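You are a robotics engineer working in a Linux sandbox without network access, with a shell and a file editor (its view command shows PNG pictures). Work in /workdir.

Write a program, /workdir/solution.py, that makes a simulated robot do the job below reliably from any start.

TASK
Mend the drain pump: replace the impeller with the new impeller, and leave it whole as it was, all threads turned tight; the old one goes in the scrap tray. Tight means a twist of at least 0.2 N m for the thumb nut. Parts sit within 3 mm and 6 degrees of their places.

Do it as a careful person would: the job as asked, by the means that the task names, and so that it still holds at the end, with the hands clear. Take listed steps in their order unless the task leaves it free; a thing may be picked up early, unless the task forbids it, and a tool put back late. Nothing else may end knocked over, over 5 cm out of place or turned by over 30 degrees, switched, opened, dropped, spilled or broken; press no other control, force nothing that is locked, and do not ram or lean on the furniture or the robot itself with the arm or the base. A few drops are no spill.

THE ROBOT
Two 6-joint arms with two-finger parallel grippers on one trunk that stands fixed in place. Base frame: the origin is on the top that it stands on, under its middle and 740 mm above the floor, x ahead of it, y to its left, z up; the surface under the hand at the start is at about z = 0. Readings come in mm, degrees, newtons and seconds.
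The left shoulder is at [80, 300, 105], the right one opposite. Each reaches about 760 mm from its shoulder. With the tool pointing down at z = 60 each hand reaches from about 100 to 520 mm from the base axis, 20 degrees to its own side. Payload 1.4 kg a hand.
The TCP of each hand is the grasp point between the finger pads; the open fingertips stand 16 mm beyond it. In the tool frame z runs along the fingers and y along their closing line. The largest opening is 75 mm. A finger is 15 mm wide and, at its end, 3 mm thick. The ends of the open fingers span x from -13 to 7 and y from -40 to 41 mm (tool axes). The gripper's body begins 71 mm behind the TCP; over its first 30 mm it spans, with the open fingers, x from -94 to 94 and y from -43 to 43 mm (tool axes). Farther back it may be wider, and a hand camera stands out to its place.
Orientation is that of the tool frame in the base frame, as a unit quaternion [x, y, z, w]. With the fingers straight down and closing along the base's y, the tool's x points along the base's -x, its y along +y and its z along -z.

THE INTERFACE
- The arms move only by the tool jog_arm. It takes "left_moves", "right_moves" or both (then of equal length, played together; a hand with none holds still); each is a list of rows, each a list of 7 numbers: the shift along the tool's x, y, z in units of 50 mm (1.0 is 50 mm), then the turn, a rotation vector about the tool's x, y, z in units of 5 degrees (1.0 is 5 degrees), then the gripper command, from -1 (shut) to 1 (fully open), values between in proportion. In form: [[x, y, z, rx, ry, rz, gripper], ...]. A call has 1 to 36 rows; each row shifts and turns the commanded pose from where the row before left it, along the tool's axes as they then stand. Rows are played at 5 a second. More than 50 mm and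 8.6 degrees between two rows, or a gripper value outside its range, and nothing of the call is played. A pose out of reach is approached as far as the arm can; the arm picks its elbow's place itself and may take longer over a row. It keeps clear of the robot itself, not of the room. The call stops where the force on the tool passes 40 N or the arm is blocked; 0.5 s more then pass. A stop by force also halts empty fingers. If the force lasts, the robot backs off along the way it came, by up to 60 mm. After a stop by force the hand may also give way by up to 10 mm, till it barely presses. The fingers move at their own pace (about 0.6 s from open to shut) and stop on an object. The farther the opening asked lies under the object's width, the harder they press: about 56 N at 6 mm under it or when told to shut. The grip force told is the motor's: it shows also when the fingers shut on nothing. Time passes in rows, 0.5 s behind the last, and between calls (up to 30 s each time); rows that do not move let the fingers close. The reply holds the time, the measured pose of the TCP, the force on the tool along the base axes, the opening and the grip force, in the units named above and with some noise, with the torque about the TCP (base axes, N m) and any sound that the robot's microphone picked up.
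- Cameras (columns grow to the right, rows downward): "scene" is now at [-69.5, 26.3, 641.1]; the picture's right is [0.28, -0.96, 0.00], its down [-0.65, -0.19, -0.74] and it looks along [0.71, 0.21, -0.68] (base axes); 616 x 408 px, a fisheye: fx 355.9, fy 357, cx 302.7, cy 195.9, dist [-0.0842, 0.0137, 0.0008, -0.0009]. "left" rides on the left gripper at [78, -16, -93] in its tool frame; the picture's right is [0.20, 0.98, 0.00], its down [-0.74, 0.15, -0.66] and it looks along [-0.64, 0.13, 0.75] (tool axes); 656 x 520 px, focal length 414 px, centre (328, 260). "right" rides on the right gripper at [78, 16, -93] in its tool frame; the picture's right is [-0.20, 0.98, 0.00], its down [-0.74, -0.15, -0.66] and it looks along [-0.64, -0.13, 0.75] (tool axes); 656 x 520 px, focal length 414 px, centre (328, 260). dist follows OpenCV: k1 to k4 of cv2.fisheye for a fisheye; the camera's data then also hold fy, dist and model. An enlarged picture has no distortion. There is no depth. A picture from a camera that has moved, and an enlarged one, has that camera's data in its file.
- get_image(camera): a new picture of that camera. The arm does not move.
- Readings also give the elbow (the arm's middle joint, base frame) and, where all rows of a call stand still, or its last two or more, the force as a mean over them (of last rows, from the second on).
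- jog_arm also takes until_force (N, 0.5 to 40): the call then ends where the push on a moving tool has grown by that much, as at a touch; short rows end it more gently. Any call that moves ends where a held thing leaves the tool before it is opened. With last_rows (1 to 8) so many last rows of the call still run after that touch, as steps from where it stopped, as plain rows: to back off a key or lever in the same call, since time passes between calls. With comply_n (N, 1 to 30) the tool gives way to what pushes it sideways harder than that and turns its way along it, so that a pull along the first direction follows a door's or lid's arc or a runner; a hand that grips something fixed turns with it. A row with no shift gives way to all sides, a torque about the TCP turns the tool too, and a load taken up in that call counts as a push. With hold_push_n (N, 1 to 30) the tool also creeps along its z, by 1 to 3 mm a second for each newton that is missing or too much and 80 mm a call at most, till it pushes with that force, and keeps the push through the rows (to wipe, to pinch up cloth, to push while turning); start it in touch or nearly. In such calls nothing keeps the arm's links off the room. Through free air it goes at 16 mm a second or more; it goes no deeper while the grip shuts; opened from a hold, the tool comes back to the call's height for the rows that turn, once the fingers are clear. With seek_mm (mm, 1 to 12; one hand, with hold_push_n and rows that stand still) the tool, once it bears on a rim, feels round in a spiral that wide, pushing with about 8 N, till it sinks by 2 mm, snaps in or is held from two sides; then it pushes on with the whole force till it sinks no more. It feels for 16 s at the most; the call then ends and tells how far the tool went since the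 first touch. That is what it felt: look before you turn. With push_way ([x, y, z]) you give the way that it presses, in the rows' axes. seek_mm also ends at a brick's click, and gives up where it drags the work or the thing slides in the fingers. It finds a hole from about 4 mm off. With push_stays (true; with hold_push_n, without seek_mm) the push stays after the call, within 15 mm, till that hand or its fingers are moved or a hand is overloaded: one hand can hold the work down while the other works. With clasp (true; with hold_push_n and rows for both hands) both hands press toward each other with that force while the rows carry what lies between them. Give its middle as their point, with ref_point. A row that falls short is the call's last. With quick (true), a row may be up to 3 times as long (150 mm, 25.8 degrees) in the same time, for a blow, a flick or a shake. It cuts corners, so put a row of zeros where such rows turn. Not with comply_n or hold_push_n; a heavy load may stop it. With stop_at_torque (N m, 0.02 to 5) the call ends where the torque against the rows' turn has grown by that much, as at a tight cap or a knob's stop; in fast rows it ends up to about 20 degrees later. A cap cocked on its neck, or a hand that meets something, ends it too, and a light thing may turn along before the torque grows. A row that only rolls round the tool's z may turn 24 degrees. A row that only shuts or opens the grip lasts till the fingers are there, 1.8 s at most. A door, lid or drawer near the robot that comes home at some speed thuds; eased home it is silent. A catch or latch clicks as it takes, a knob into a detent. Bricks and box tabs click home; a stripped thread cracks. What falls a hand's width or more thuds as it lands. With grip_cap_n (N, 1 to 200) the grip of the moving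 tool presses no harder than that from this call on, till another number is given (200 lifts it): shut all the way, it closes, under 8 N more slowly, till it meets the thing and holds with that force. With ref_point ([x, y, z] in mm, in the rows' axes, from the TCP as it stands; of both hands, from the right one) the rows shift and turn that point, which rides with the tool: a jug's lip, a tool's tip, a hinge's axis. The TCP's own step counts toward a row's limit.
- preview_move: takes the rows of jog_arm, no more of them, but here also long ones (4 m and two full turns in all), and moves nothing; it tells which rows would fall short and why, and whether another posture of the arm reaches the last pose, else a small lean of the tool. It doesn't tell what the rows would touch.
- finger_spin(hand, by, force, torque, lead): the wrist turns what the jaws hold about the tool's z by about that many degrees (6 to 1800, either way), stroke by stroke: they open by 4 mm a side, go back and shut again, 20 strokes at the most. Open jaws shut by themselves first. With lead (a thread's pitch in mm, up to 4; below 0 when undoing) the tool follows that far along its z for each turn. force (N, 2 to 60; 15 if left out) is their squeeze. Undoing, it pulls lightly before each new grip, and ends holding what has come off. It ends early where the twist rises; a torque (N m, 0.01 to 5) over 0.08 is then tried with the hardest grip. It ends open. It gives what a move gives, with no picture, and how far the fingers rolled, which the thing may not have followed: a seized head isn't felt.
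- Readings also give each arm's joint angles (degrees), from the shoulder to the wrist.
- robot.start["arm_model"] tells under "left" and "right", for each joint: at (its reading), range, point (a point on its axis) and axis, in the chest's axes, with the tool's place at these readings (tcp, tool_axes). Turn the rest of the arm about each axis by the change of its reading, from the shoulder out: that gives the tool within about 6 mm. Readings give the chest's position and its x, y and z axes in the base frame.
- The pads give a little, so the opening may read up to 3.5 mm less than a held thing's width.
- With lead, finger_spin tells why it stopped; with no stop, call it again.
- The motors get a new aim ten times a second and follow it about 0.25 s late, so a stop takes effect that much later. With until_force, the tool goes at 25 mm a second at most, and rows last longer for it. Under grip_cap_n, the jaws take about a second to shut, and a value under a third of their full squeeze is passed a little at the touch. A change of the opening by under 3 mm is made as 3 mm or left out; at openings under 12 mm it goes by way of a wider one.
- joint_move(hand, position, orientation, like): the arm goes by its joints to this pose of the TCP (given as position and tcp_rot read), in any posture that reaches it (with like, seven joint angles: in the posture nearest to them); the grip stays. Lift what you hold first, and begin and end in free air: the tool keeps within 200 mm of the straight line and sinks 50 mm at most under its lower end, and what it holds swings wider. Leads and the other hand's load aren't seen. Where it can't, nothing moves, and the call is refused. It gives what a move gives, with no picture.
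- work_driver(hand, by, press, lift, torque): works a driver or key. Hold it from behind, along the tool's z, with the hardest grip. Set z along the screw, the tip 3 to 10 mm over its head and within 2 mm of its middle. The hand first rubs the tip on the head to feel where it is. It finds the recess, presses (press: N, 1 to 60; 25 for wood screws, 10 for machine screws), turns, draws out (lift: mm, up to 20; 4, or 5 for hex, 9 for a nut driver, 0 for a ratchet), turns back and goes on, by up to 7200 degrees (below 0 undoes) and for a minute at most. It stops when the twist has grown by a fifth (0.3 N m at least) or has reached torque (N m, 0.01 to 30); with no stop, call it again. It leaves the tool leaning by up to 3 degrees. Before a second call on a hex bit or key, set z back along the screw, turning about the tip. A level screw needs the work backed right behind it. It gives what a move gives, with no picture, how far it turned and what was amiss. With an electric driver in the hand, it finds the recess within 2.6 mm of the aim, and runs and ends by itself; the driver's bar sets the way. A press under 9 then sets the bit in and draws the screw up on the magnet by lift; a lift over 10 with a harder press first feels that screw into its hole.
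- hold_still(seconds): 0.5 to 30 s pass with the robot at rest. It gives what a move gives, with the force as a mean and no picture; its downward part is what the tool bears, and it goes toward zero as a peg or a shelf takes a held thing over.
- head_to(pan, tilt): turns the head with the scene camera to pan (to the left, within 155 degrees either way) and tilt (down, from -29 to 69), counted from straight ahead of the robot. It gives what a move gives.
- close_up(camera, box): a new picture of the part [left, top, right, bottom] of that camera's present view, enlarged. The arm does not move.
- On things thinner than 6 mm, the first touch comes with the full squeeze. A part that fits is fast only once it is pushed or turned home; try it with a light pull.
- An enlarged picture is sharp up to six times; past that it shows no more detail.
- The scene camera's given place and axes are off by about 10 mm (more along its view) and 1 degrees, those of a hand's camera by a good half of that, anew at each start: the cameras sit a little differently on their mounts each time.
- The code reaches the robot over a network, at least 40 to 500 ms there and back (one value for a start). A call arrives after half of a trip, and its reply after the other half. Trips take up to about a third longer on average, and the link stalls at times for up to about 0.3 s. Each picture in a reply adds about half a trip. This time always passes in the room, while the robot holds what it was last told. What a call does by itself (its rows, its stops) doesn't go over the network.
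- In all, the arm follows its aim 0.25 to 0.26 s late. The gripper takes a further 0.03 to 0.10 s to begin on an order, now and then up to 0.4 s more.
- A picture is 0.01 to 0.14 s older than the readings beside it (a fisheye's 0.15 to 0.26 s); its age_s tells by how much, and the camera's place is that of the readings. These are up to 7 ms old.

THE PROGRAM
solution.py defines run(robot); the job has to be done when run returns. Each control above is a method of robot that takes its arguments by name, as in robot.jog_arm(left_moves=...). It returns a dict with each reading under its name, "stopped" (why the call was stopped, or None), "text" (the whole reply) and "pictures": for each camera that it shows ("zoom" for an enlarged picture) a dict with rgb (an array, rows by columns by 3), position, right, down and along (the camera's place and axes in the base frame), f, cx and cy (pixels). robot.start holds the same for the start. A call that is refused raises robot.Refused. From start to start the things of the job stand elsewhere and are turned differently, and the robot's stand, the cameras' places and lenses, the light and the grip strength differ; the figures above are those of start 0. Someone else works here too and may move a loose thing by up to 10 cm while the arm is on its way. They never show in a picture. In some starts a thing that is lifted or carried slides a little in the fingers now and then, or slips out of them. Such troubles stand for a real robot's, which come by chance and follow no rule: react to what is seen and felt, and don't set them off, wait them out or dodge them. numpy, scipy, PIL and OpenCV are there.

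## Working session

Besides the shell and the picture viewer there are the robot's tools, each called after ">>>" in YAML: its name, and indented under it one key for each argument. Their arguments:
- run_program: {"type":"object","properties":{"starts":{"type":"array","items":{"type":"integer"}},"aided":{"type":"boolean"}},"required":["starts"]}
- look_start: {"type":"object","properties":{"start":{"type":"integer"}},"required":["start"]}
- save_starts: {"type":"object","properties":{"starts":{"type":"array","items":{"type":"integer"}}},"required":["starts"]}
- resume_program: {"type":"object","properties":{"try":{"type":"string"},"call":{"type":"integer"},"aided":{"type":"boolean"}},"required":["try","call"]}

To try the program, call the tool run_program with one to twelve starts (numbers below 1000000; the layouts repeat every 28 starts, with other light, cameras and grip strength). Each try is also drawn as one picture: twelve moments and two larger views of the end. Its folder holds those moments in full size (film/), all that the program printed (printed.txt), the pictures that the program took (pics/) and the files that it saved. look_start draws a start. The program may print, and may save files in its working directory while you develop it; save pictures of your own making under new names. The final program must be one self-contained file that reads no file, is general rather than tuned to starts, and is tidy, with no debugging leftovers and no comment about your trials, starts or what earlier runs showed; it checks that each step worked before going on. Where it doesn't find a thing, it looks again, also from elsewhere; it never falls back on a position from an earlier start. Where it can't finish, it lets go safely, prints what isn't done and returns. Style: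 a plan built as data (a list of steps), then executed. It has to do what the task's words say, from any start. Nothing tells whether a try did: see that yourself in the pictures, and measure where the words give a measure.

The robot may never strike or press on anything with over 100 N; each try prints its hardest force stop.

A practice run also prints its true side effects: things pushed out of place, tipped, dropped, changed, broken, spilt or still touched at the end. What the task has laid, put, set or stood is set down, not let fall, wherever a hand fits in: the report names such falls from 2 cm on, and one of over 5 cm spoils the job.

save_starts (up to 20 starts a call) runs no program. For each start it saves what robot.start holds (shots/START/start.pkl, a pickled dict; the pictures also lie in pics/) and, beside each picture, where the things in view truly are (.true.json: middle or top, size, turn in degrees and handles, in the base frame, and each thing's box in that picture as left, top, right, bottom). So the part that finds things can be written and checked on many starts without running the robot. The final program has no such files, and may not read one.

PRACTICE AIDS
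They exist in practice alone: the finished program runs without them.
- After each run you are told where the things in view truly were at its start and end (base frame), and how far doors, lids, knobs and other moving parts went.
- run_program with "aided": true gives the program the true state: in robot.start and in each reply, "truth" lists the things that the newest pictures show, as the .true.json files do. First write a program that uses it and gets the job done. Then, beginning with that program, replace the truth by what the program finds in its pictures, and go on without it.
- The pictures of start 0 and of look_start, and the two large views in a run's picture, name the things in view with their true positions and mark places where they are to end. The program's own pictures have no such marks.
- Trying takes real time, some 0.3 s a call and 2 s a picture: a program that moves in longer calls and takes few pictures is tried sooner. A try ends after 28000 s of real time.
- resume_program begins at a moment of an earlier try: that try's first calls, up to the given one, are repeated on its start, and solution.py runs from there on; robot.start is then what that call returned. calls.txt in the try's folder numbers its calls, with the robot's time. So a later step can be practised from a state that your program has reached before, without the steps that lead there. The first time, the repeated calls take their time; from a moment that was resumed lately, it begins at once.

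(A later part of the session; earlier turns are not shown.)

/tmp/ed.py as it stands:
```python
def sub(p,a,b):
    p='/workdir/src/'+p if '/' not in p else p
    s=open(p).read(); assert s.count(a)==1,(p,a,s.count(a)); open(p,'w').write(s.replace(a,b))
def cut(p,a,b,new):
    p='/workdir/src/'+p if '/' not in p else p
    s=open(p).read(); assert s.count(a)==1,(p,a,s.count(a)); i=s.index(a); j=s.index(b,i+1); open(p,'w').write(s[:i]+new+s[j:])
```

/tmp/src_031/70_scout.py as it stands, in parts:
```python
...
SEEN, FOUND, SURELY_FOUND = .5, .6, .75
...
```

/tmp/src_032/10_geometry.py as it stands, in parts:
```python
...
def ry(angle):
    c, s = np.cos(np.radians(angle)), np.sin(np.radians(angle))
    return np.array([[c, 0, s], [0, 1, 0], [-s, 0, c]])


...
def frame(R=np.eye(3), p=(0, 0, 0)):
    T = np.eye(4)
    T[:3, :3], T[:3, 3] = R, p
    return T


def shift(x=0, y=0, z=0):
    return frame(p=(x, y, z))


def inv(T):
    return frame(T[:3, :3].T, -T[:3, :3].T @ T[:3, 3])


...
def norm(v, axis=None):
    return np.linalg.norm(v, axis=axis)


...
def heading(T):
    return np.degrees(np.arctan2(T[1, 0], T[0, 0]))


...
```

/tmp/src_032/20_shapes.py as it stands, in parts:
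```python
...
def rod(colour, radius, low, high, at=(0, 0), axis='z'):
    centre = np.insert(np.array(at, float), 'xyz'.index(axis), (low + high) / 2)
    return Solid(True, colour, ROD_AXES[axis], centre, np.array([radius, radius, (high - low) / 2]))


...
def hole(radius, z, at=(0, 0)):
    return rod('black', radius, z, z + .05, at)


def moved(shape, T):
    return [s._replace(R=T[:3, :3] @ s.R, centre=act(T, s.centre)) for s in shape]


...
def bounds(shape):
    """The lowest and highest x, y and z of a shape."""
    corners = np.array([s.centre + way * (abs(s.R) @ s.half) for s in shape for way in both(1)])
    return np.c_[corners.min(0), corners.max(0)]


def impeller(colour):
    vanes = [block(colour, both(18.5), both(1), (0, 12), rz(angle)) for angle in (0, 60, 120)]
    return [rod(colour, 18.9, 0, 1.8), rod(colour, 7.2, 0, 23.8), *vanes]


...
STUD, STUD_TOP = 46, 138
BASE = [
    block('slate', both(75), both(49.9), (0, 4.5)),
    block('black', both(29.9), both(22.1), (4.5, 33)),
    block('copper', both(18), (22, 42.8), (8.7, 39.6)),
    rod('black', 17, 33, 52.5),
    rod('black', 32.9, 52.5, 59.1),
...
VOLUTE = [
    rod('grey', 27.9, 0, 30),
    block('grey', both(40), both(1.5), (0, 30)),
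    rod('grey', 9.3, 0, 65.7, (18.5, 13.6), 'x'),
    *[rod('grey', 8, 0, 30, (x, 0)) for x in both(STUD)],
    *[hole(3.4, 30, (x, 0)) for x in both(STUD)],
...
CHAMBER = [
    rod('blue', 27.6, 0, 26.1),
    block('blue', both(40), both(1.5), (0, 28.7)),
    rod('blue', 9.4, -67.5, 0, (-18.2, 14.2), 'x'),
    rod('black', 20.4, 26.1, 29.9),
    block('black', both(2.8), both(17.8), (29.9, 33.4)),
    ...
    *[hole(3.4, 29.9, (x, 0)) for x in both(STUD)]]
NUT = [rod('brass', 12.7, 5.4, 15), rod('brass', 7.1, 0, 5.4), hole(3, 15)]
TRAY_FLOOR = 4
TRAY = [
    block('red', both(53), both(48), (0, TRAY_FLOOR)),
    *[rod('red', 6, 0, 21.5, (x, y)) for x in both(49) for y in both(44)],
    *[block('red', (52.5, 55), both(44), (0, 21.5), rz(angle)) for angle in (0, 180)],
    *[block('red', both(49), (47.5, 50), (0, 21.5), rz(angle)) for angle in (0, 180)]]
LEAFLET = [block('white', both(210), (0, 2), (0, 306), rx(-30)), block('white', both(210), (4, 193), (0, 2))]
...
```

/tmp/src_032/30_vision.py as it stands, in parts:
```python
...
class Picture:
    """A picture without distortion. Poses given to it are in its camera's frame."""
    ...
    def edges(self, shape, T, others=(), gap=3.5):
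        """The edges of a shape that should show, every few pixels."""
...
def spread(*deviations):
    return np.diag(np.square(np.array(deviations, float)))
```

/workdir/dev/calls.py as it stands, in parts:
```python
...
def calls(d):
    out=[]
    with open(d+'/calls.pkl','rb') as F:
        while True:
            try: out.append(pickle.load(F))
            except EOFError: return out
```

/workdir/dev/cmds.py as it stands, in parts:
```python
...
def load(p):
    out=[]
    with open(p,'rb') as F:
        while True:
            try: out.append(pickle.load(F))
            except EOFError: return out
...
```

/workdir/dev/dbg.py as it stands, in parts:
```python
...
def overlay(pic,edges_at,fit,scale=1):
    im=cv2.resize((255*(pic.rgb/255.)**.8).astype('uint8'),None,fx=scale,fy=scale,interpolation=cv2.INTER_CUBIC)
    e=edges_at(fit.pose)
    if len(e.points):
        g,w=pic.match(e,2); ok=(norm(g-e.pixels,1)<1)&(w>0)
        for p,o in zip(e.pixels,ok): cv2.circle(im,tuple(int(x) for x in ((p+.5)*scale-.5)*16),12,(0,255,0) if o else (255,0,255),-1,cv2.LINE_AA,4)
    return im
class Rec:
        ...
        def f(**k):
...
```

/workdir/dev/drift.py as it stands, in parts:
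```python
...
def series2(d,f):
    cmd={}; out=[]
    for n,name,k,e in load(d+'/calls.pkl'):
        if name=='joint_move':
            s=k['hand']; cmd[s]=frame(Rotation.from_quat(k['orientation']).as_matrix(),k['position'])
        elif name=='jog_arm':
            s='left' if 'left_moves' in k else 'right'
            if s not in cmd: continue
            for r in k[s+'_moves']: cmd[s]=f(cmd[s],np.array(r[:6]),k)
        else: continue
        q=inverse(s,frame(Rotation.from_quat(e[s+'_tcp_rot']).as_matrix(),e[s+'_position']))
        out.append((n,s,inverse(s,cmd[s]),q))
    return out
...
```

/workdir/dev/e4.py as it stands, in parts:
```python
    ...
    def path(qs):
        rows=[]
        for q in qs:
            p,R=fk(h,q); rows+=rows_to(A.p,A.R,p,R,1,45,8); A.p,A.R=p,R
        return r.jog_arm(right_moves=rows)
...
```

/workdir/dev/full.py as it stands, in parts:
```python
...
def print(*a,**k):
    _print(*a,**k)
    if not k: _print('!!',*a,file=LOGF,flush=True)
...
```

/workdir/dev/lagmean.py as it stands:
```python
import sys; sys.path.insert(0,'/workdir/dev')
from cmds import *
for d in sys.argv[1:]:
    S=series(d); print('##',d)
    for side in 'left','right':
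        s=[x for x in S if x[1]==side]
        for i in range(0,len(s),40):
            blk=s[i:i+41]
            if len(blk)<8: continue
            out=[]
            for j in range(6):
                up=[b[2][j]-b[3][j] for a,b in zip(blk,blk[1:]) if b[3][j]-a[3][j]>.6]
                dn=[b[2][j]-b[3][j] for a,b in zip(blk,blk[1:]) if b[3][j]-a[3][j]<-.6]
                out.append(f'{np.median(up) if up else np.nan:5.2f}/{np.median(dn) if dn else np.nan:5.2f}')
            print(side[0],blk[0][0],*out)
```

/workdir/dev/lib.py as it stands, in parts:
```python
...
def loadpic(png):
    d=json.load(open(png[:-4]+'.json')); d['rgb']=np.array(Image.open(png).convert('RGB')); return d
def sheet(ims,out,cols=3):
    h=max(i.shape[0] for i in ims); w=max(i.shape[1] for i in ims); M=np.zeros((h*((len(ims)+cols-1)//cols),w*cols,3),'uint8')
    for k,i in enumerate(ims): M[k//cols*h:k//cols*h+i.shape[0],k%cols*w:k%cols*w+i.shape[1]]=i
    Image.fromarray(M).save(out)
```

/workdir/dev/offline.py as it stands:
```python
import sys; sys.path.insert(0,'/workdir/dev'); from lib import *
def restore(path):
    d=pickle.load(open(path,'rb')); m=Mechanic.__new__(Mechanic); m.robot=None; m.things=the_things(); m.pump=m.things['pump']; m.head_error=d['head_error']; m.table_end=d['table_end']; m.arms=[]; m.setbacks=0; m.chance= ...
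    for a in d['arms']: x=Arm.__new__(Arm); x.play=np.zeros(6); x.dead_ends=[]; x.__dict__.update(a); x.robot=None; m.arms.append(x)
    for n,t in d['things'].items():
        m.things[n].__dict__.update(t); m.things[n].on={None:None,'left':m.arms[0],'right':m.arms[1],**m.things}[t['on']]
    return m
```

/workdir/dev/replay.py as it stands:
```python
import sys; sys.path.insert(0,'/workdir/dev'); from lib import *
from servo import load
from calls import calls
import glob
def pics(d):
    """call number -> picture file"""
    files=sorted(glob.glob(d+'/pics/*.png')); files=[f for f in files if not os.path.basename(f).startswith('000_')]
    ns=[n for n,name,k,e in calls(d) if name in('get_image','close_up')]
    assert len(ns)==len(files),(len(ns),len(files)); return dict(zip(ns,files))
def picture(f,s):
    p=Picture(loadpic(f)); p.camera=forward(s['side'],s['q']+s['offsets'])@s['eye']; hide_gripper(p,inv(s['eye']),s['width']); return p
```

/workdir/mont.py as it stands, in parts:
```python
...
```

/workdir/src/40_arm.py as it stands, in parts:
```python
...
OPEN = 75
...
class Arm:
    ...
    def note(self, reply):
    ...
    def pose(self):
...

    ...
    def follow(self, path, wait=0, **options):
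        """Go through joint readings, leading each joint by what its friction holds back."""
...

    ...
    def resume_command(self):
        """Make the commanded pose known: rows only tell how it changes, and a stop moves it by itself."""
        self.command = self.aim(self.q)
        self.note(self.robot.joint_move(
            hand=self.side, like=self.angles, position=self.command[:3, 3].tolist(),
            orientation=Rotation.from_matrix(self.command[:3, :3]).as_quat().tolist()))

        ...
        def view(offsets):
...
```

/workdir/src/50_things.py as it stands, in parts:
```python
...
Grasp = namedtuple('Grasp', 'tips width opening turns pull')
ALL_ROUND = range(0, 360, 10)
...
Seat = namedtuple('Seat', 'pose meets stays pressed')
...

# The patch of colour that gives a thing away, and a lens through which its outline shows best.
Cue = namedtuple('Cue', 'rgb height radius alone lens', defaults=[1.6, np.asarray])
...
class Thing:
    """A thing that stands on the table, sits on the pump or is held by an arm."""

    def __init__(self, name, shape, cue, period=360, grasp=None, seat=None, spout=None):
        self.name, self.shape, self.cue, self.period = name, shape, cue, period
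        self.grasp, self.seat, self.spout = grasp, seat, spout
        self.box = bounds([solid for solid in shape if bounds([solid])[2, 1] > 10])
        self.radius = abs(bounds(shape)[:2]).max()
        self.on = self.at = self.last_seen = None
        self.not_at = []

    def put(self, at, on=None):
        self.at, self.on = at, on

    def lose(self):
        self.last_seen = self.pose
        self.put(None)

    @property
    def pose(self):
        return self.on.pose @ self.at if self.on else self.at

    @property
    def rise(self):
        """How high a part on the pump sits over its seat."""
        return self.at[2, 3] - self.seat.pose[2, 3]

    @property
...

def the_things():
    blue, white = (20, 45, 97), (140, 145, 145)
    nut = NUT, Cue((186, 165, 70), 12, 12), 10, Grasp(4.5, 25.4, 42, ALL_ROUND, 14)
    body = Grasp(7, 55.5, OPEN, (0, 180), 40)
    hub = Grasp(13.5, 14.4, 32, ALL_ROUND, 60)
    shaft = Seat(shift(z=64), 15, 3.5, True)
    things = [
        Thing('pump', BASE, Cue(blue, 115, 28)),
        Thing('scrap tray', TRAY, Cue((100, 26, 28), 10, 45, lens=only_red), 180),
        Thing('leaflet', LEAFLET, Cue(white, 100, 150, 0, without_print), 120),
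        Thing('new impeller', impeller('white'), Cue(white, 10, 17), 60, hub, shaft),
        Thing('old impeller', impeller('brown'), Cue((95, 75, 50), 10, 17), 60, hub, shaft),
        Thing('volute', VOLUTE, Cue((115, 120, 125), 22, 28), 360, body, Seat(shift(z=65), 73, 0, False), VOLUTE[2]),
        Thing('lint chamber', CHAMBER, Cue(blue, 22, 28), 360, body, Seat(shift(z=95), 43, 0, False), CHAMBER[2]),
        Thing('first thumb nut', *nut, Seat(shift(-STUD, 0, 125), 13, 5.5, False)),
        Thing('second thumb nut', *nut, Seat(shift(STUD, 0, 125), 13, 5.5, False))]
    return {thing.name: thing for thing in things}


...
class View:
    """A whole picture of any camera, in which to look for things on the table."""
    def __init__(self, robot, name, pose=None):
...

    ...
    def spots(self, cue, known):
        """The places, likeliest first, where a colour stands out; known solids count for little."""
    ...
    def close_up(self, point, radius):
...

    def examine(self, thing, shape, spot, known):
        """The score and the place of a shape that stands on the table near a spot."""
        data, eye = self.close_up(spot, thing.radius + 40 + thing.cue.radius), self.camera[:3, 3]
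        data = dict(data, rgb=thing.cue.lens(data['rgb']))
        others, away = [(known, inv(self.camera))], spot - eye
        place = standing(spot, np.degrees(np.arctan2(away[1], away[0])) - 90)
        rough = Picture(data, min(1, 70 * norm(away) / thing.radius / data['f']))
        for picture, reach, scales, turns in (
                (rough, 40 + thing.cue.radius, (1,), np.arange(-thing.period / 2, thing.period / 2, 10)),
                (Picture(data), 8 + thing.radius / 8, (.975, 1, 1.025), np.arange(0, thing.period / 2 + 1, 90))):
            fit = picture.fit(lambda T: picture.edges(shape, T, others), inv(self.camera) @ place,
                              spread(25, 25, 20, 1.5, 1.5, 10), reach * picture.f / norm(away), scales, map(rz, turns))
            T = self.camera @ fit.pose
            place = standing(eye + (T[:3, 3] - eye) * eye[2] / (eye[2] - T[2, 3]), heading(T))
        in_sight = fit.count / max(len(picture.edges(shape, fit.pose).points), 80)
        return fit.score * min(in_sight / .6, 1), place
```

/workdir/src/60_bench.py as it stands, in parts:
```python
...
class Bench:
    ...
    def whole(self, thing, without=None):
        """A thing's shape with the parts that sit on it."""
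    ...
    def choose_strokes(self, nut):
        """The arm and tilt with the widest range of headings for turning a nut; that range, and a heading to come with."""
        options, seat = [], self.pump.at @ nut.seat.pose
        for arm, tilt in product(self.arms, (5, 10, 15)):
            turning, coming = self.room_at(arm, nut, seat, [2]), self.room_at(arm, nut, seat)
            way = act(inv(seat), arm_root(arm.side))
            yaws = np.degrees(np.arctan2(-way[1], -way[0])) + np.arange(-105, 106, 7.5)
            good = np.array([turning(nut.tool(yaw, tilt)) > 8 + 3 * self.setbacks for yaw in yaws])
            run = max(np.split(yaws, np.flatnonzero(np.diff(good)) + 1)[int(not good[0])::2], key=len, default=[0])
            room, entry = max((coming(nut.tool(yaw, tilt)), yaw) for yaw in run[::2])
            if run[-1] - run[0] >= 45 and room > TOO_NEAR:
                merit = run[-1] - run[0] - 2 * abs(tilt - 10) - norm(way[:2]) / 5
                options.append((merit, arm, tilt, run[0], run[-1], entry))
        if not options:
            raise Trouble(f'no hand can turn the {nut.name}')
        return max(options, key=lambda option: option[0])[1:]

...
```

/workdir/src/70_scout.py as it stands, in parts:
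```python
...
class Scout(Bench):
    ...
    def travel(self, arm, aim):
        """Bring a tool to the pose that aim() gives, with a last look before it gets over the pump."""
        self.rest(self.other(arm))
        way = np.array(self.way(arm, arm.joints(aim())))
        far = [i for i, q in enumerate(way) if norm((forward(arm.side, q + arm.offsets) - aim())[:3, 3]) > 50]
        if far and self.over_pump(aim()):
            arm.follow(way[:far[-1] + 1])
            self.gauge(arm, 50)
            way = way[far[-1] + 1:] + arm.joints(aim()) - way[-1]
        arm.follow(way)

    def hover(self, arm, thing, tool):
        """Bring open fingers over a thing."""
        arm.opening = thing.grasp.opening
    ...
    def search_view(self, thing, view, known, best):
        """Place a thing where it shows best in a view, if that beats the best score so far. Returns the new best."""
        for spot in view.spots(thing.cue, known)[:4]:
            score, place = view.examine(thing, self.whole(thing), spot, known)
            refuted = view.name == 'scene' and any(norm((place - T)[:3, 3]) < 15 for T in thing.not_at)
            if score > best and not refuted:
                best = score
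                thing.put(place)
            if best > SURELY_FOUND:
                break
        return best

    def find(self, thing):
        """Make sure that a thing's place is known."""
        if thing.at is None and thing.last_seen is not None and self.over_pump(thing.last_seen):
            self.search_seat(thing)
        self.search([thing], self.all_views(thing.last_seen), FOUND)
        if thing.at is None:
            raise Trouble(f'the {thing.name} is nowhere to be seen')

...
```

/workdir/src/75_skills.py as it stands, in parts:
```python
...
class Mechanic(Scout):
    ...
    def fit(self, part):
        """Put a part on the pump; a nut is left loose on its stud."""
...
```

```bash
cd /workdir && awk '/==== STEP 7 /,/==== STEP 8 /' runs/033_start41/log.txt | cut -c1-900 | head -60; ls runs/033_start41/film
```

```text
==== STEP 7 set aside second thumb nut at call 202 t403.3 wall 734
  > choose_spin second thumb nut  
  < choose_spin [np.float64(57.44906440670783), (array([330., -50.,   0.]), 180)]
  > carry second thumb nut 
#203 t406.3 jog_ar r n23 [267.8, -24.9, 173.9] F [-0.1, 1.0, -0.2] [-0.03, 0.03, 0.03] w 15.3 0.0  stopped in row 4 (right hand): the held thing left the tool; the commanded pose is now the measured one
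#204 t407.1 joint_ r n0 [267.6, -24.8, 173.9] F [1.2, 0.7, -0.5] [-0.03, -0.01, -0.06] w 15.3 0.1 {'like': [56.3, 10.3, 0.0, 81.5, 81.6, 81.9, -92.6]}
!! set aside second thumb nut: stopped in row 4 (right hand): the held thing left the tool; the commanded pose is now the measured one
  > recover
  > withdraw left
  > withdraw right
#205 get_image {'camera': 'right'}
  > search_view second thumb nut right  
#206 close_up {'camera': 'right', 'box': [364, 437, 426, 499]}
   fit 206.1 examine score 0.19 n 227 moved [-27.48  12.45  19.36   0.15  -0.4   -4.92] sd [0.91 7.58 2.05 0.74 0.83 9.95] 0.3s
   fit 206.1 examine score 0.24 n 210 moved [ 5.99 -4.45 -4.69 -0.23 -0.85 -0.31] sd [1.12 8.46 2.27 0.85 0.97 9.97] 0.4s
#207 close_up {'camera': 'right', 'box': [352, 439, 413, 500]}
   fit 207.1 examine score 0.17 n 228 moved [-41.15  13.32  -0.44  -0.61  -0.13  -3.58] sd [1.28 9.71 2.69 0.74 0.97 9.23] 0.4s
   fit 207.1 examine score 0.21 n 225 moved [-0.08 -0.45  0.33  0.19  0.22  0.01] sd [1.13 8.7  2.54 0.64 0.98 9.99] 1.2s
#208 close_up {'camera': 'right', 'box': [353, 383, 433, 464]}
   fit 208.1 examine score 0.16 n 223 moved [-6.89 26.52 34.28 -0.22  0.18 -4.98] sd [ 0.87  7.78  2.45  0.89  0.81 10.  ] 0.7s
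   fit 208.1 examine score 0.19 n 203 moved [  3.24 -42.79  15.96   1.12   0.16   4.67] sd [0.96 8.67 3.01 0.99 1.1  9.29] 0.9s
#209 close_up {'camera': 'right', 'box': [558, 320, 656, 418]}
   fit 209.1 examine score 0.15 n 155 moved [15.29 20.2  26.68 -0.22 -0.08 -5.  ] sd [ 0.8   7.42  3.06  0.68  1.2  10.  ] 0.5s
   fit 209.1 examine score 0.19 n 111 moved [ 4.35 -7.71 -5.92  0.52  0.08 -0.01] sd [ 1.01 13.6   5.99  1.    1.35 10.  ] 0.5s
  < search_view 0.6
#210 t413.7 jog_ar r n6 [298.8, -163.3, 136.0] F [-0.2, 1.1, -0.8] [-0.1, -0.05, 0.06] w 15.3 0.1 
#211 get_image {'camera': 'right'}
  > search_view second thumb nut right  
#212 close_up {'camera': 'right', 'box': [89, 175, 254, 341]}
   fit 212.1 examine score 0.64 n 186 moved [ -0.24   5.9  -10.79   0.23   0.18  -6.17] sd [0.28 2.31 1.83 0.78 0.69 9.38] 0.6s
   fit 212.1 examine score 0.64 n 186 moved [ -1.31  12.04 -10.23   0.05   0.13   2.29] sd [0.27 2.98 2.36 0.75 0.67 8.6 ] 0.8s
#213 close_up {'camera': 'right', 'box': [604, 424, 656, 476]}
   fit 213.1 examine score 0.10 n 199 moved [-12.55  -7.2  -31.1   -0.31   0.04  -4.81] sd [ 1.95 22.12  4.84  1.13  1.02  9.96] 0.7s
   fit 213.1 examine score 0.17 n 168 moved [ 1.43 -3.33 -2.81  0.23  0.25  0.02] sd [ 1.84 22.73  5.21  1.2   0.83 10.  ] 0.4s
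#214 close_up {'camera': 'right', 'box': [578, 375, 649, 446]}
   fit 214.1 examine score 0.22 n 229 moved [ 6.69  5.84  3.49 -0.29  0.43 -4.89] sd [0.53 5.96 1.56 0.88 0.71 9.99] 0.3s
   fit 214.1 examine score 0.22 n 229 moved [ 0.37 -6.86  2.01 -0.05  0.58  0.03] sd [0.49 5.62 1.5  0.86 0.67 9.99] 0.6s
#215 close_up {'camera': 'right', 'box': [528, 415, 588, 475]}
   fit 215.1 examine score 0.23 n 233 moved [-1.67 -3.53  0.55  0.16  0.02  1.32] sd [0.2  6.68 1.64 0.99 0.68 9.16] 0.4s
   fit 215.1 examine score 0.23 n 239 moved [ 0.16 -5.52 -3.02 -1.79  0.01  0.94] sd [0.39 9.12 1.77 0.67 0.68 9.8 ] 0.5s
  < search_view 0.6422672070982902
   BELIEF [('pump', [197.6, -0.9, 0.0], -88), ('scrap tra', [292.5, -191.2, 0.0], -73), ('leaflet', [430.5, -5.2, 0.0], -90), ('new impel', [187.3, -185.0, 0.0], -143), ('old impel', [197.6, -0.9, 64.0], -88), ('volute', [197.6, -0.9, 65.0], -88), ('lint cham', [197.6, -0.9, 95.0], -88), ('first thu', [328.6, 70.3, 0.0], 180), ('second th', [400.2, -18.4, 0.0], -25)]
   offsets [array([-0.52, -0.02, -0.61,  1.23,  0.18,  0.93]), array([ 1.88, -0.48,  0.05, -0.59,  2.65,  2.46])]
   TRUTH [('seal ring', [200.0, 0.0, 63.0], -90.0, 0), ('pump volute', [200.0, -6.0, 80.0], -90.0, 0), ('lint chamber', [200.0, 7.0, 112.0], -90.0, 0), ('new impeller', [186.0, -187.0, 12.0], 94.0, 0), ('thumb nut', [329.0, 75.0, 8.0], -32.0, 0), ('thumb nut', [408.0, -14.0, 8.0], -119.0, 180), ('scrap tray', [287.0, -192.0, 11.0], -75.0, 0), ('pump leaflet', [526.0, -17.0, 133.0], -93.0, 0)]
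==== STEP 8 set aside lint chamber at call 215 t413.7 wall 762
00_0s.png
01_65s.png
02_119s.png
03_254s.png
04_396s.png
05_689s.png
06_853s.png
07_993s.png
08_1122s.png
09_1222s.png
10_1369s.png
11_1596s.png
```

```bash
cd /workdir && grep -H "left the tool" runs/0[23]*/log.txt | grep -v '!!' | cut -c1-150; echo; ls -d runs/02[7-9]* runs/03* | wc -l; grep -H "not in the fingers\|not where it was" runs/0[23]*/log.txt | cut -c1-150
```

```text
runs/031_start13/log.txt:#270 t491.7 jog_ar l n4 [265.7, 34.9, 180.1] F [0.5, -0.3, -0.2] [0.04, -0.02, 0.03] w 46.0 0.1  stopped in row 4 (left hand)
runs/033_start41/log.txt:#203 t406.3 jog_ar r n23 [267.8, -24.9, 173.9] F [-0.1, 1.0, -0.2] [-0.03, 0.03, 0.03] w 15.3 0.0  stopped in row 4 (right ha
runs/033_start41/log.txt:#493 t942.0 jog_ar l n7 [316.6, 76.5, 47.3] F [-0.7, 0.7, 1.1] [0.04, 0.02, 0.01] w 15.0 0.0  stopped in row 5 (left hand): t
runs/033_start43/log.txt:#656 t1092.8 jog_ar l n6 [97.5, -150.6, 82.5] F [0.0, 0.3, -0.1] [-0.01, -0.01, 0.01] w 15.1 0.1  stopped in row 6 (left hand

42
runs/027_start0/log.txt:!! run down second thumb nut: the second thumb nut is not where it was
runs/027_start0/log.txt:!! run down second thumb nut: the second thumb nut is not where it was
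runs/027_start1/log.txt:!! fit lint chamber: the lint chamber is not where it was
runs/027_start3/log.txt:!! run down second thumb nut: the second thumb nut is not where it was
runs/030_start16/log.txt:!! fit volute: the volute is not in the fingers as it should be
runs/030_start16/log.txt:!! fit volute: the volute is not in the fingers as it should be
runs/030_start16/log.txt:!! fit volute: the volute is not in the fingers as it should be
runs/030_start16/log.txt:!! fit volute: the volute is not in the fingers as it should be
runs/030_start16/log.txt:!! fit volute: the volute is not in the fingers as it should be
runs/030_start16/log.txt:!! clear hands: the volute is not in the fingers as it should be
runs/030_start16/log.txt:!! clear hands: the volute is not in the fingers as it should be
runs/030_start16/log.txt:!! clear hands: the volute is not in the fingers as it should be
runs/030_start16/log.txt:!! clear hands: the volute is not in the fingers as it should be
runs/030_start16/log.txt:!! clear hands: the volute is not in the fingers as it should be
runs/030_start2/log.txt:!! fit new impeller: the new impeller is not in the fingers as it should be
runs/030_start9/log.txt:!! fit volute: the volute is not in the fingers as it should be
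runs/030_start9/log.txt:!! fit volute: the volute is not in the fingers as it should be
runs/030_start9/log.txt:!! fit volute: the volute is not in the fingers as it should be
runs/030_start9/log.txt:!! fit volute: the volute is not in the fingers as it should be
runs/030_start9/log.txt:!! fit volute: the volute is not in the fingers as it should be
runs/031_start10/log.txt:!! fit lint chamber: the lint chamber is not where it was
runs/031_start44/log.txt:!! fit lint chamber: the lint chamber is not where it was
runs/032_start15/log.txt:!! fit volute: the volute is not in the fingers as it should be
runs/032_start29/log.txt:!! fit lint chamber: the lint chamber is not where it was
runs/032_start31/log.txt:!! fit new impeller: the new impeller is not where it was
runs/032_start6/log.txt:!! run down second thumb nut: the second thumb nut is not where it was
runs/033_start41/log.txt:!! fit new impeller: the new impeller is not where it was
runs/033_start41/log.txt:!! run down first thumb nut: the first thumb nut is not where it was
runs/033_start41/log.txt:!! run down first thumb nut: the first thumb nut is not where it was
runs/033_start41/log.txt:!! run down first thumb nut: the first thumb nut is not in the fingers as it should be
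runs/033_start41/log.txt:!! run down first thumb nut: the first thumb nut is not in the fingers as it should be
runs/033_start43/log.txt:!! run down second thumb nut: the second thumb nut is not where it was
```

```bash
cd /workdir && python - <<'E'
import sys,glob; sys.path.insert(0,'/workdir/dev')
from cmds import *
for d in sorted(glob.glob('/workdir/runs/03*')+glob.glob('/workdir/runs/02[7-9]*')):
    try: C=load(d+'/calls.pkl')
    except Exception: continue
    seen=set()
    for n,name,k,e in C:
        for t in e.get('truth') or []:
            if 'tilt' in t and t['tilt']>12 and 'leaflet' not in t['name'] and t['centre'][2]<45:
                key=(t['name'],round(t['tilt']/10))
                if key not in seen: seen.add(key); print(d[-12:],n,t['name'],t['centre'],t['tilt'])
E
```

```text
/033_start41 203 thumb nut [408.0, -14.0, 8.0] 180
/033_start41 815 thumb nut [316.0, 75.0, 10.0] 40
```

```bash
cd /workdir && cp -r src /tmp/src_033 && cat dev/ed.py dev/lib.py | head -60
PYTHONPATH=dev python - <<'E'
from ed import *
sub('src/60_bench.py',"> 8 + 3 * self.setbacks for yaw","> 8 + 3 * (self.setbacks % 3) for yaw")
sub('src/70_scout.py',"""        arm.follow(way)

    def hover""","""        arm.follow(way)
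        arm.resume_command()

    def hover""")
sub('src/40_arm.py','"""Make the commanded pose known: rows only tell how it changes, and a stop moves it by itself."""','"""Make the commanded pose known: rows only tell how it changes, their sum drifts, and a stop moves it."""')
E
```

```text
def sub(p,a,b):
    p='/workdir/src/'+p if '/' not in p else p
    s=open(p).read(); assert s.count(a)==1,(p,a,s.count(a)); open(p,'w').write(s.replace(a,b))
def cut(p,a,b,new):
    p='/workdir/src/'+p if '/' not in p else p
    s=open(p).read(); assert s.count(a)==1,(p,a,s.count(a)); i=s.index(a); j=s.index(b,i+1); open(p,'w').write(s[:i]+new+s[j:])
import glob,sys
_src=''.join(open(f).read() for f in sorted(glob.glob('/workdir/src/*.py')))
exec(compile(_src,'src','exec'))
import pickle,time,os,json
from PIL import Image
np.set_printoptions(precision=2,suppress=True,linewidth=200)
def overlay(pic,edges_at,T,scale=1):
    im=cv2.resize((255*(pic.rgb/255.)**.8).astype('uint8'),None,fx=scale,fy=scale,interpolation=cv2.INTER_CUBIC)
    e=edges_at(T)
    if len(e.points):
        g,w=pic.match(e,2); ok=(norm(g-e.pixels,1)<1)&(w>0)
        for p,o in zip(e.pixels,ok): cv2.circle(im,tuple(int(x) for x in ((p+.5)*scale-.5)*16),12,(0,255,0) if o else (255,0,255),-1,cv2.LINE_AA,4)
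    return im
def view(path):
    d=pickle.load(open(path,'rb')); p=Picture(d['data']); p.camera=d['camera']; p.hidden=d['hidden']; p.d=d; return p
def loadpic(png):
    d=json.load(open(png[:-4]+'.json')); d['rgb']=np.array(Image.open(png).convert('RGB')); return d
def sheet(ims,out,cols=3):
    h=max(i.shape[0] for i in ims); w=max(i.shape[1] for i in ims); M=np.zeros((h*((len(ims)+cols-1)//cols),w*cols,3),'uint8')
    for k,i in enumerate(ims): M[k//cols*h:k//cols*h+i.shape[0],k%cols*w:k%cols*w+i.shape[1]]=i
    Image.fromarray(M).save(out)
```

```bash
cd /workdir && PYTHONPATH=dev python - <<'E'
from ed import *
sub('20_shapes.py',"for angle in (0, 60, 120)]","for angle in (30, 90, 150)]")
sub('50_things.py',"""# The patch of colour""","""# The angles by which a thing may be tipped after a fall, and the height and width of the part to take it by then.
Falls = namedtuple('Falls', 'angles middle width')

# The patch of colour""")
cut('50_things.py',"    def __init__(self, name, shape, cue, period=360","    @property\n    def pose",'''    def __init__(self, name, shape, cue, period=360, grasp=None, seat=None, spout=None, falls=None):
        self.name, self.cue, self.seat, self.spout, self.falls = name, cue, seat, spout, falls
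        self.upright, self.radius = (shape, period, grasp), abs(bounds(shape)[:2]).max()
        self.on = self.at = self.last_seen = None
        self.not_at = []
        self.tip(0)

    def tip(self, angle):
        """Describe the thing as tipped by an angle about the y of its frame, which lies level under it."""
        (shape, self.period, self.grasp), lie = self.upright, np.eye(4)
        if angle:
            lie = frame(ry(angle)) @ shift(z=-self.falls.middle)
            height, width = -bounds(moved(shape, lie))[2, 0], self.falls.width
            lie = shift(z=height) @ lie
            self.period, self.grasp = 360, Grasp(max(height - 8, 1.5), width, width + 17, (0, 180), 14)
        if self.on:
            self.at = self.at @ self.lie @ inv(lie)
        self.tipped, self.lie, self.shape = angle, lie, moved(shape, lie)
        self.box = bounds(self.shape)

    def put(self, at, on=None):
        self.at, self.on = at, on

    def lose(self):
        self.last_seen = self.pose
        self.put(None)
        self.tip(0)

    @property
    def tips(self):
        """The angles by which the thing may be tipped; once it was lost, it may have fallen."""
        return (0, *self.falls.angles) if self.falls and self.last_seen is not None else (0,)

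''')
cut('50_things.py',"def the_things():","    return {thing.name",'''def the_things():
    blue, white = (20, 45, 97), (140, 145, 145)
    nut = partial(Thing, shape=NUT, cue=Cue((186, 165, 70), 12, 12), period=10,
                  grasp=Grasp(4.5, 25.4, 42, ALL_ROUND, 14), falls=Falls((44, 90, 180), 10.2, 25.4))
    rotor = partial(Thing, period=60, grasp=Grasp(13.5, 14.4, 32, ALL_ROUND, 60),
                    seat=Seat(shift(z=64), 15, 3.5, True), falls=Falls((106, 127, 180), 6, 37.8))
    housing = partial(Thing, grasp=Grasp(7, 55.5, OPEN, (0, 180), 40))
    things = [
        Thing('pump', BASE, Cue(blue, 115, 28)),
        Thing('scrap tray', TRAY, Cue((100, 26, 28), 10, 45, lens=only_red), 180),
        Thing('leaflet', LEAFLET, Cue(white, 100, 150, 0, without_print), 120),
        rotor('new impeller', impeller('white'), Cue(white, 10, 17)),
        rotor('old impeller', impeller('brown'), Cue((95, 75, 50), 10, 17)),
        housing('volute', VOLUTE, Cue((115, 120, 125), 22, 28), seat=Seat(shift(z=65), 73, 0, False), spout=VOLUTE[2]),
        housing('lint chamber', CHAMBER, Cue(blue, 22, 28), seat=Seat(shift(z=95), 43, 0, False), spout=CHAMBER[2]),
        nut('first thumb nut', seat=Seat(shift(-STUD, 0, 125), 13, 5.5, False)),
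        nut('second thumb nut', seat=Seat(shift(STUD, 0, 125), 13, 5.5, False))]
''')
cut('50_things.py',"    def examine(self","        others, away",'''    def examine(self, data, thing, shape, spot, known):
        """The score and the place of a shape that stands on the table near a spot, by a close-up of that."""
        data, eye = dict(data, rgb=thing.cue.lens(data['rgb'])), self.camera[:3, 3]
''')
cut('70_scout.py',"        for spot in view.spots(thing.cue, known)[:4]:","    def find(self",'''        tipped = thing.tipped
        for spot in view.spots(thing.cue, known)[:4]:
            data = view.close_up(spot, thing.radius + 40 + thing.cue.radius)
            for angle in thing.tips:
                thing.tip(angle)
                score, place = view.examine(data, thing, self.whole(thing), spot, known)
                refuted = view.name == 'scene' and any(norm((place - T)[:3, 3]) < 15 for T in thing.not_at)
                if score > best and not refuted:
                    best, tipped = score, angle
                    thing.put(place)
            if best > SURELY_FOUND:
                break
        thing.tip(tipped)
        return best

''')
E
ls runs/033_start41/pics | sed -n '1,10p'; python - <<'E'
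import sys; sys.path.insert(0,'/workdir/dev')
from replay import *
P=pics('/workdir/runs/033_start41')
print([P[n] for n in (211,212,496,497,499,502,503,509,510,516)])
E
```

```text
000_left.json
000_left.png
000_right.json
000_right.png
000_scene.json
000_scene.png
002_scene.json
002_scene.png
003_zoom.json
003_zoom.png
['/workdir/runs/033_start41/pics/247_right.png', '/workdir/runs/033_start41/pics/248_zoom.png', '/workdir/runs/033_start41/pics/547_left.png', '/workdir/runs/033_start41/pics/548_zoom.png', '/workdir/runs/033_start41/pics/550_zoom.png', '/workdir/runs/033_start41/pics/554_left.png', '/workdir/runs/033_start41/pics/555_zoom.png', '/workdir/runs/033_start41/pics/561_right.png', '/workdir/runs/033_start41/pics/562_zoom.png', '/workdir/runs/033_start41/pics/568_scene.png']
```

```bash
cd /workdir/runs/033_start41/pics && python ../../../mont.py /tmp/m.png 3 0 247_right.png 248_zoom.png 547_left.png 550_zoom.png 554_left.png 555_zoom.png
```

```text
(no output)
```

View /tmp/m.png

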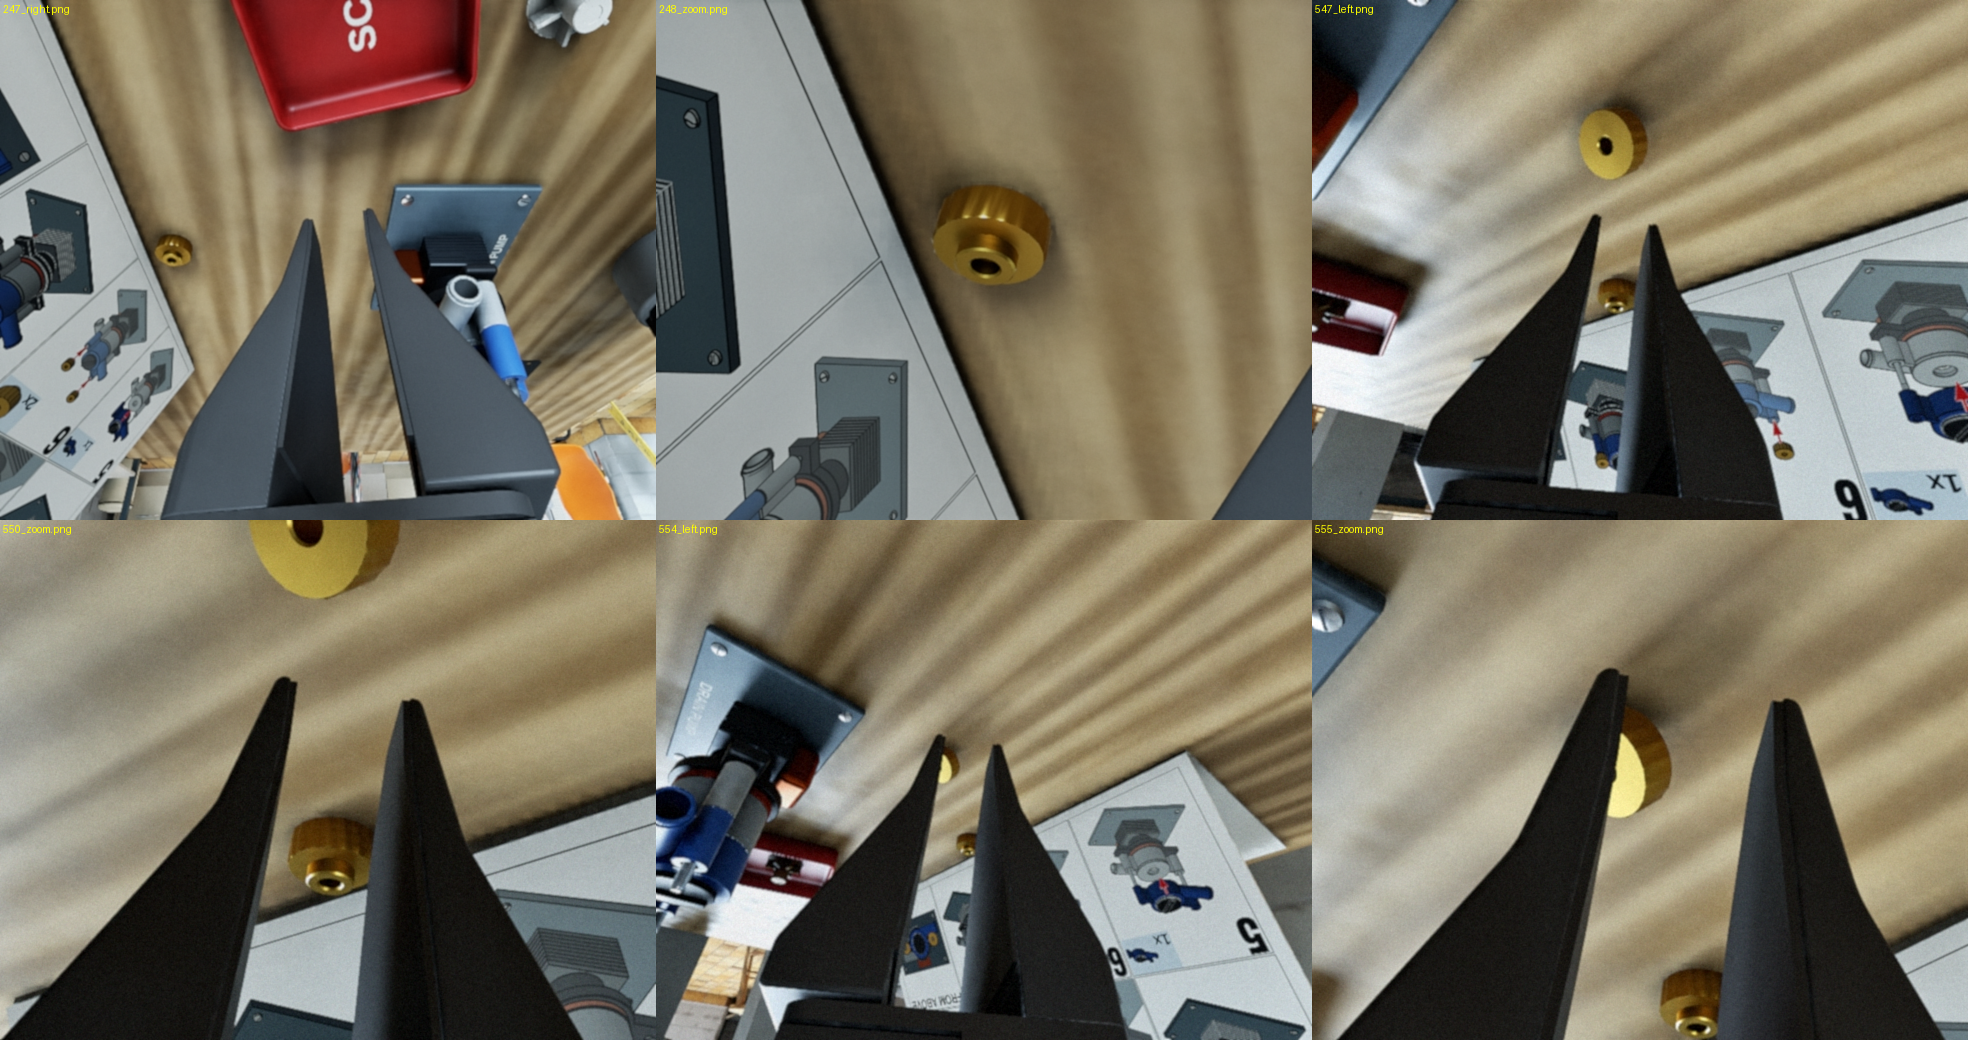

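```bash
cd /workdir && PYTHONPATH=dev python - <<'E'
from ed import *
sub('20_shapes.py',"rod('brass', 7.1, 0, 5.4), hole(3, 15)]","rod('brass', 7.1, 0, 5.4), hole(3, 15), hole(3, -.05)]")
E
cat > dev/t_tip.py <<'E'
import sys; sys.path.insert(0,'/workdir/dev')
from replay import *
from offline import restore
d='/workdir/runs/033_start41'; P=pics(d); C={n:(name,k,e) for n,name,k,e in calls(d)}
ims=[]
for step,n,z,spot in (7,211,212,(405,-16,12)),(14,496,497,(320,72,12)),(14,496,499,(405,-16,12)),(14,509,510,(320,72,12)),(14,528,532,(320,72,12)):
    m=restore(d+f'/step{step}.pkl'); side=C[n][1]['camera']
    v=View.__new__(View); v.name=side; v.data=loadpic(P[n])
    if side=='scene': v.camera=m.head_error@Picture(v.data).camera
    else:
        arm=[a for a in m.arms if a.side==side][0]
        last=max(k for k in C if k<n and side+'_position' in C[k][2]); arm.note(C[last][2]); v.camera=arm.pose@arm.eye
    t=m.things['first thumb nut']; t.put(None)
    for a in 0,44,90,180:
        t.tip(a); t0=time.time(); s,pl=v.examine(loadpic(P[z]),t,t.shape,np.array(spot,float),[]); print(n,z,a,round(s,2),pl[:2,3],round(heading(pl)),round(time.time()-t0,1))
        p=Picture(loadpic(P[z])); f=p.fit(lambda T:p.edges(t.shape,T),inv(v.camera)@pl,spread(25,25,20,1.5,1.5,10),30)
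        ims.append(cv2.resize(overlay(p,lambda T:p.edges(t.shape,T),f.pose),(480,380)))
sheet(ims,'/tmp/m.png',4)
E
python dev/t_tip.py
```

```text
211 212 0 0.64 [400.25 -18.42] -26 0.4
211 212 44 0.34 [398.46 -21.36] -172 0.7
211 212 90 0.36 [399.6  -20.24] -108 0.8
211 212 180 0.75 [402.65 -13.01] -24 0.8
496 497 0 0.35 [312.62  71.36] -141 0.4
496 497 44 0.84 [311.33  72.58] -169 0.7
496 497 90 0.33 [312.46  73.32] 171 0.8
496 497 180 0.31 [315.48  68.36] -116 0.8
496 499 0 0.36 [401.4   -5.16] -140 0.4
496 499 44 0.32 [399.03  -4.42] 64 0.6
496 499 90 0.37 [398.72  -4.23] 88 0.7
496 499 180 0.6 [406.48 -11.4 ] 53 0.7
509 510 0 0.24 [303.95  74.2 ] -6 0.4
509 510 44 0.49 [304.17  70.58] -169 0.8
509 510 90 0.41 [305.41  69.24] -179 0.8
509 510 180 0.19 [302.78  82.1 ] 169 0.9
528 532 0 0.48 [305.83  89.3 ] -84 0.4
528 532 44 0.69 [304.88  88.92] -159 0.5
528 532 90 0.39 [304.99  88.8 ] -180 0.5
528 532 180 0.42 [309.42  90.59] -112 0.5
```

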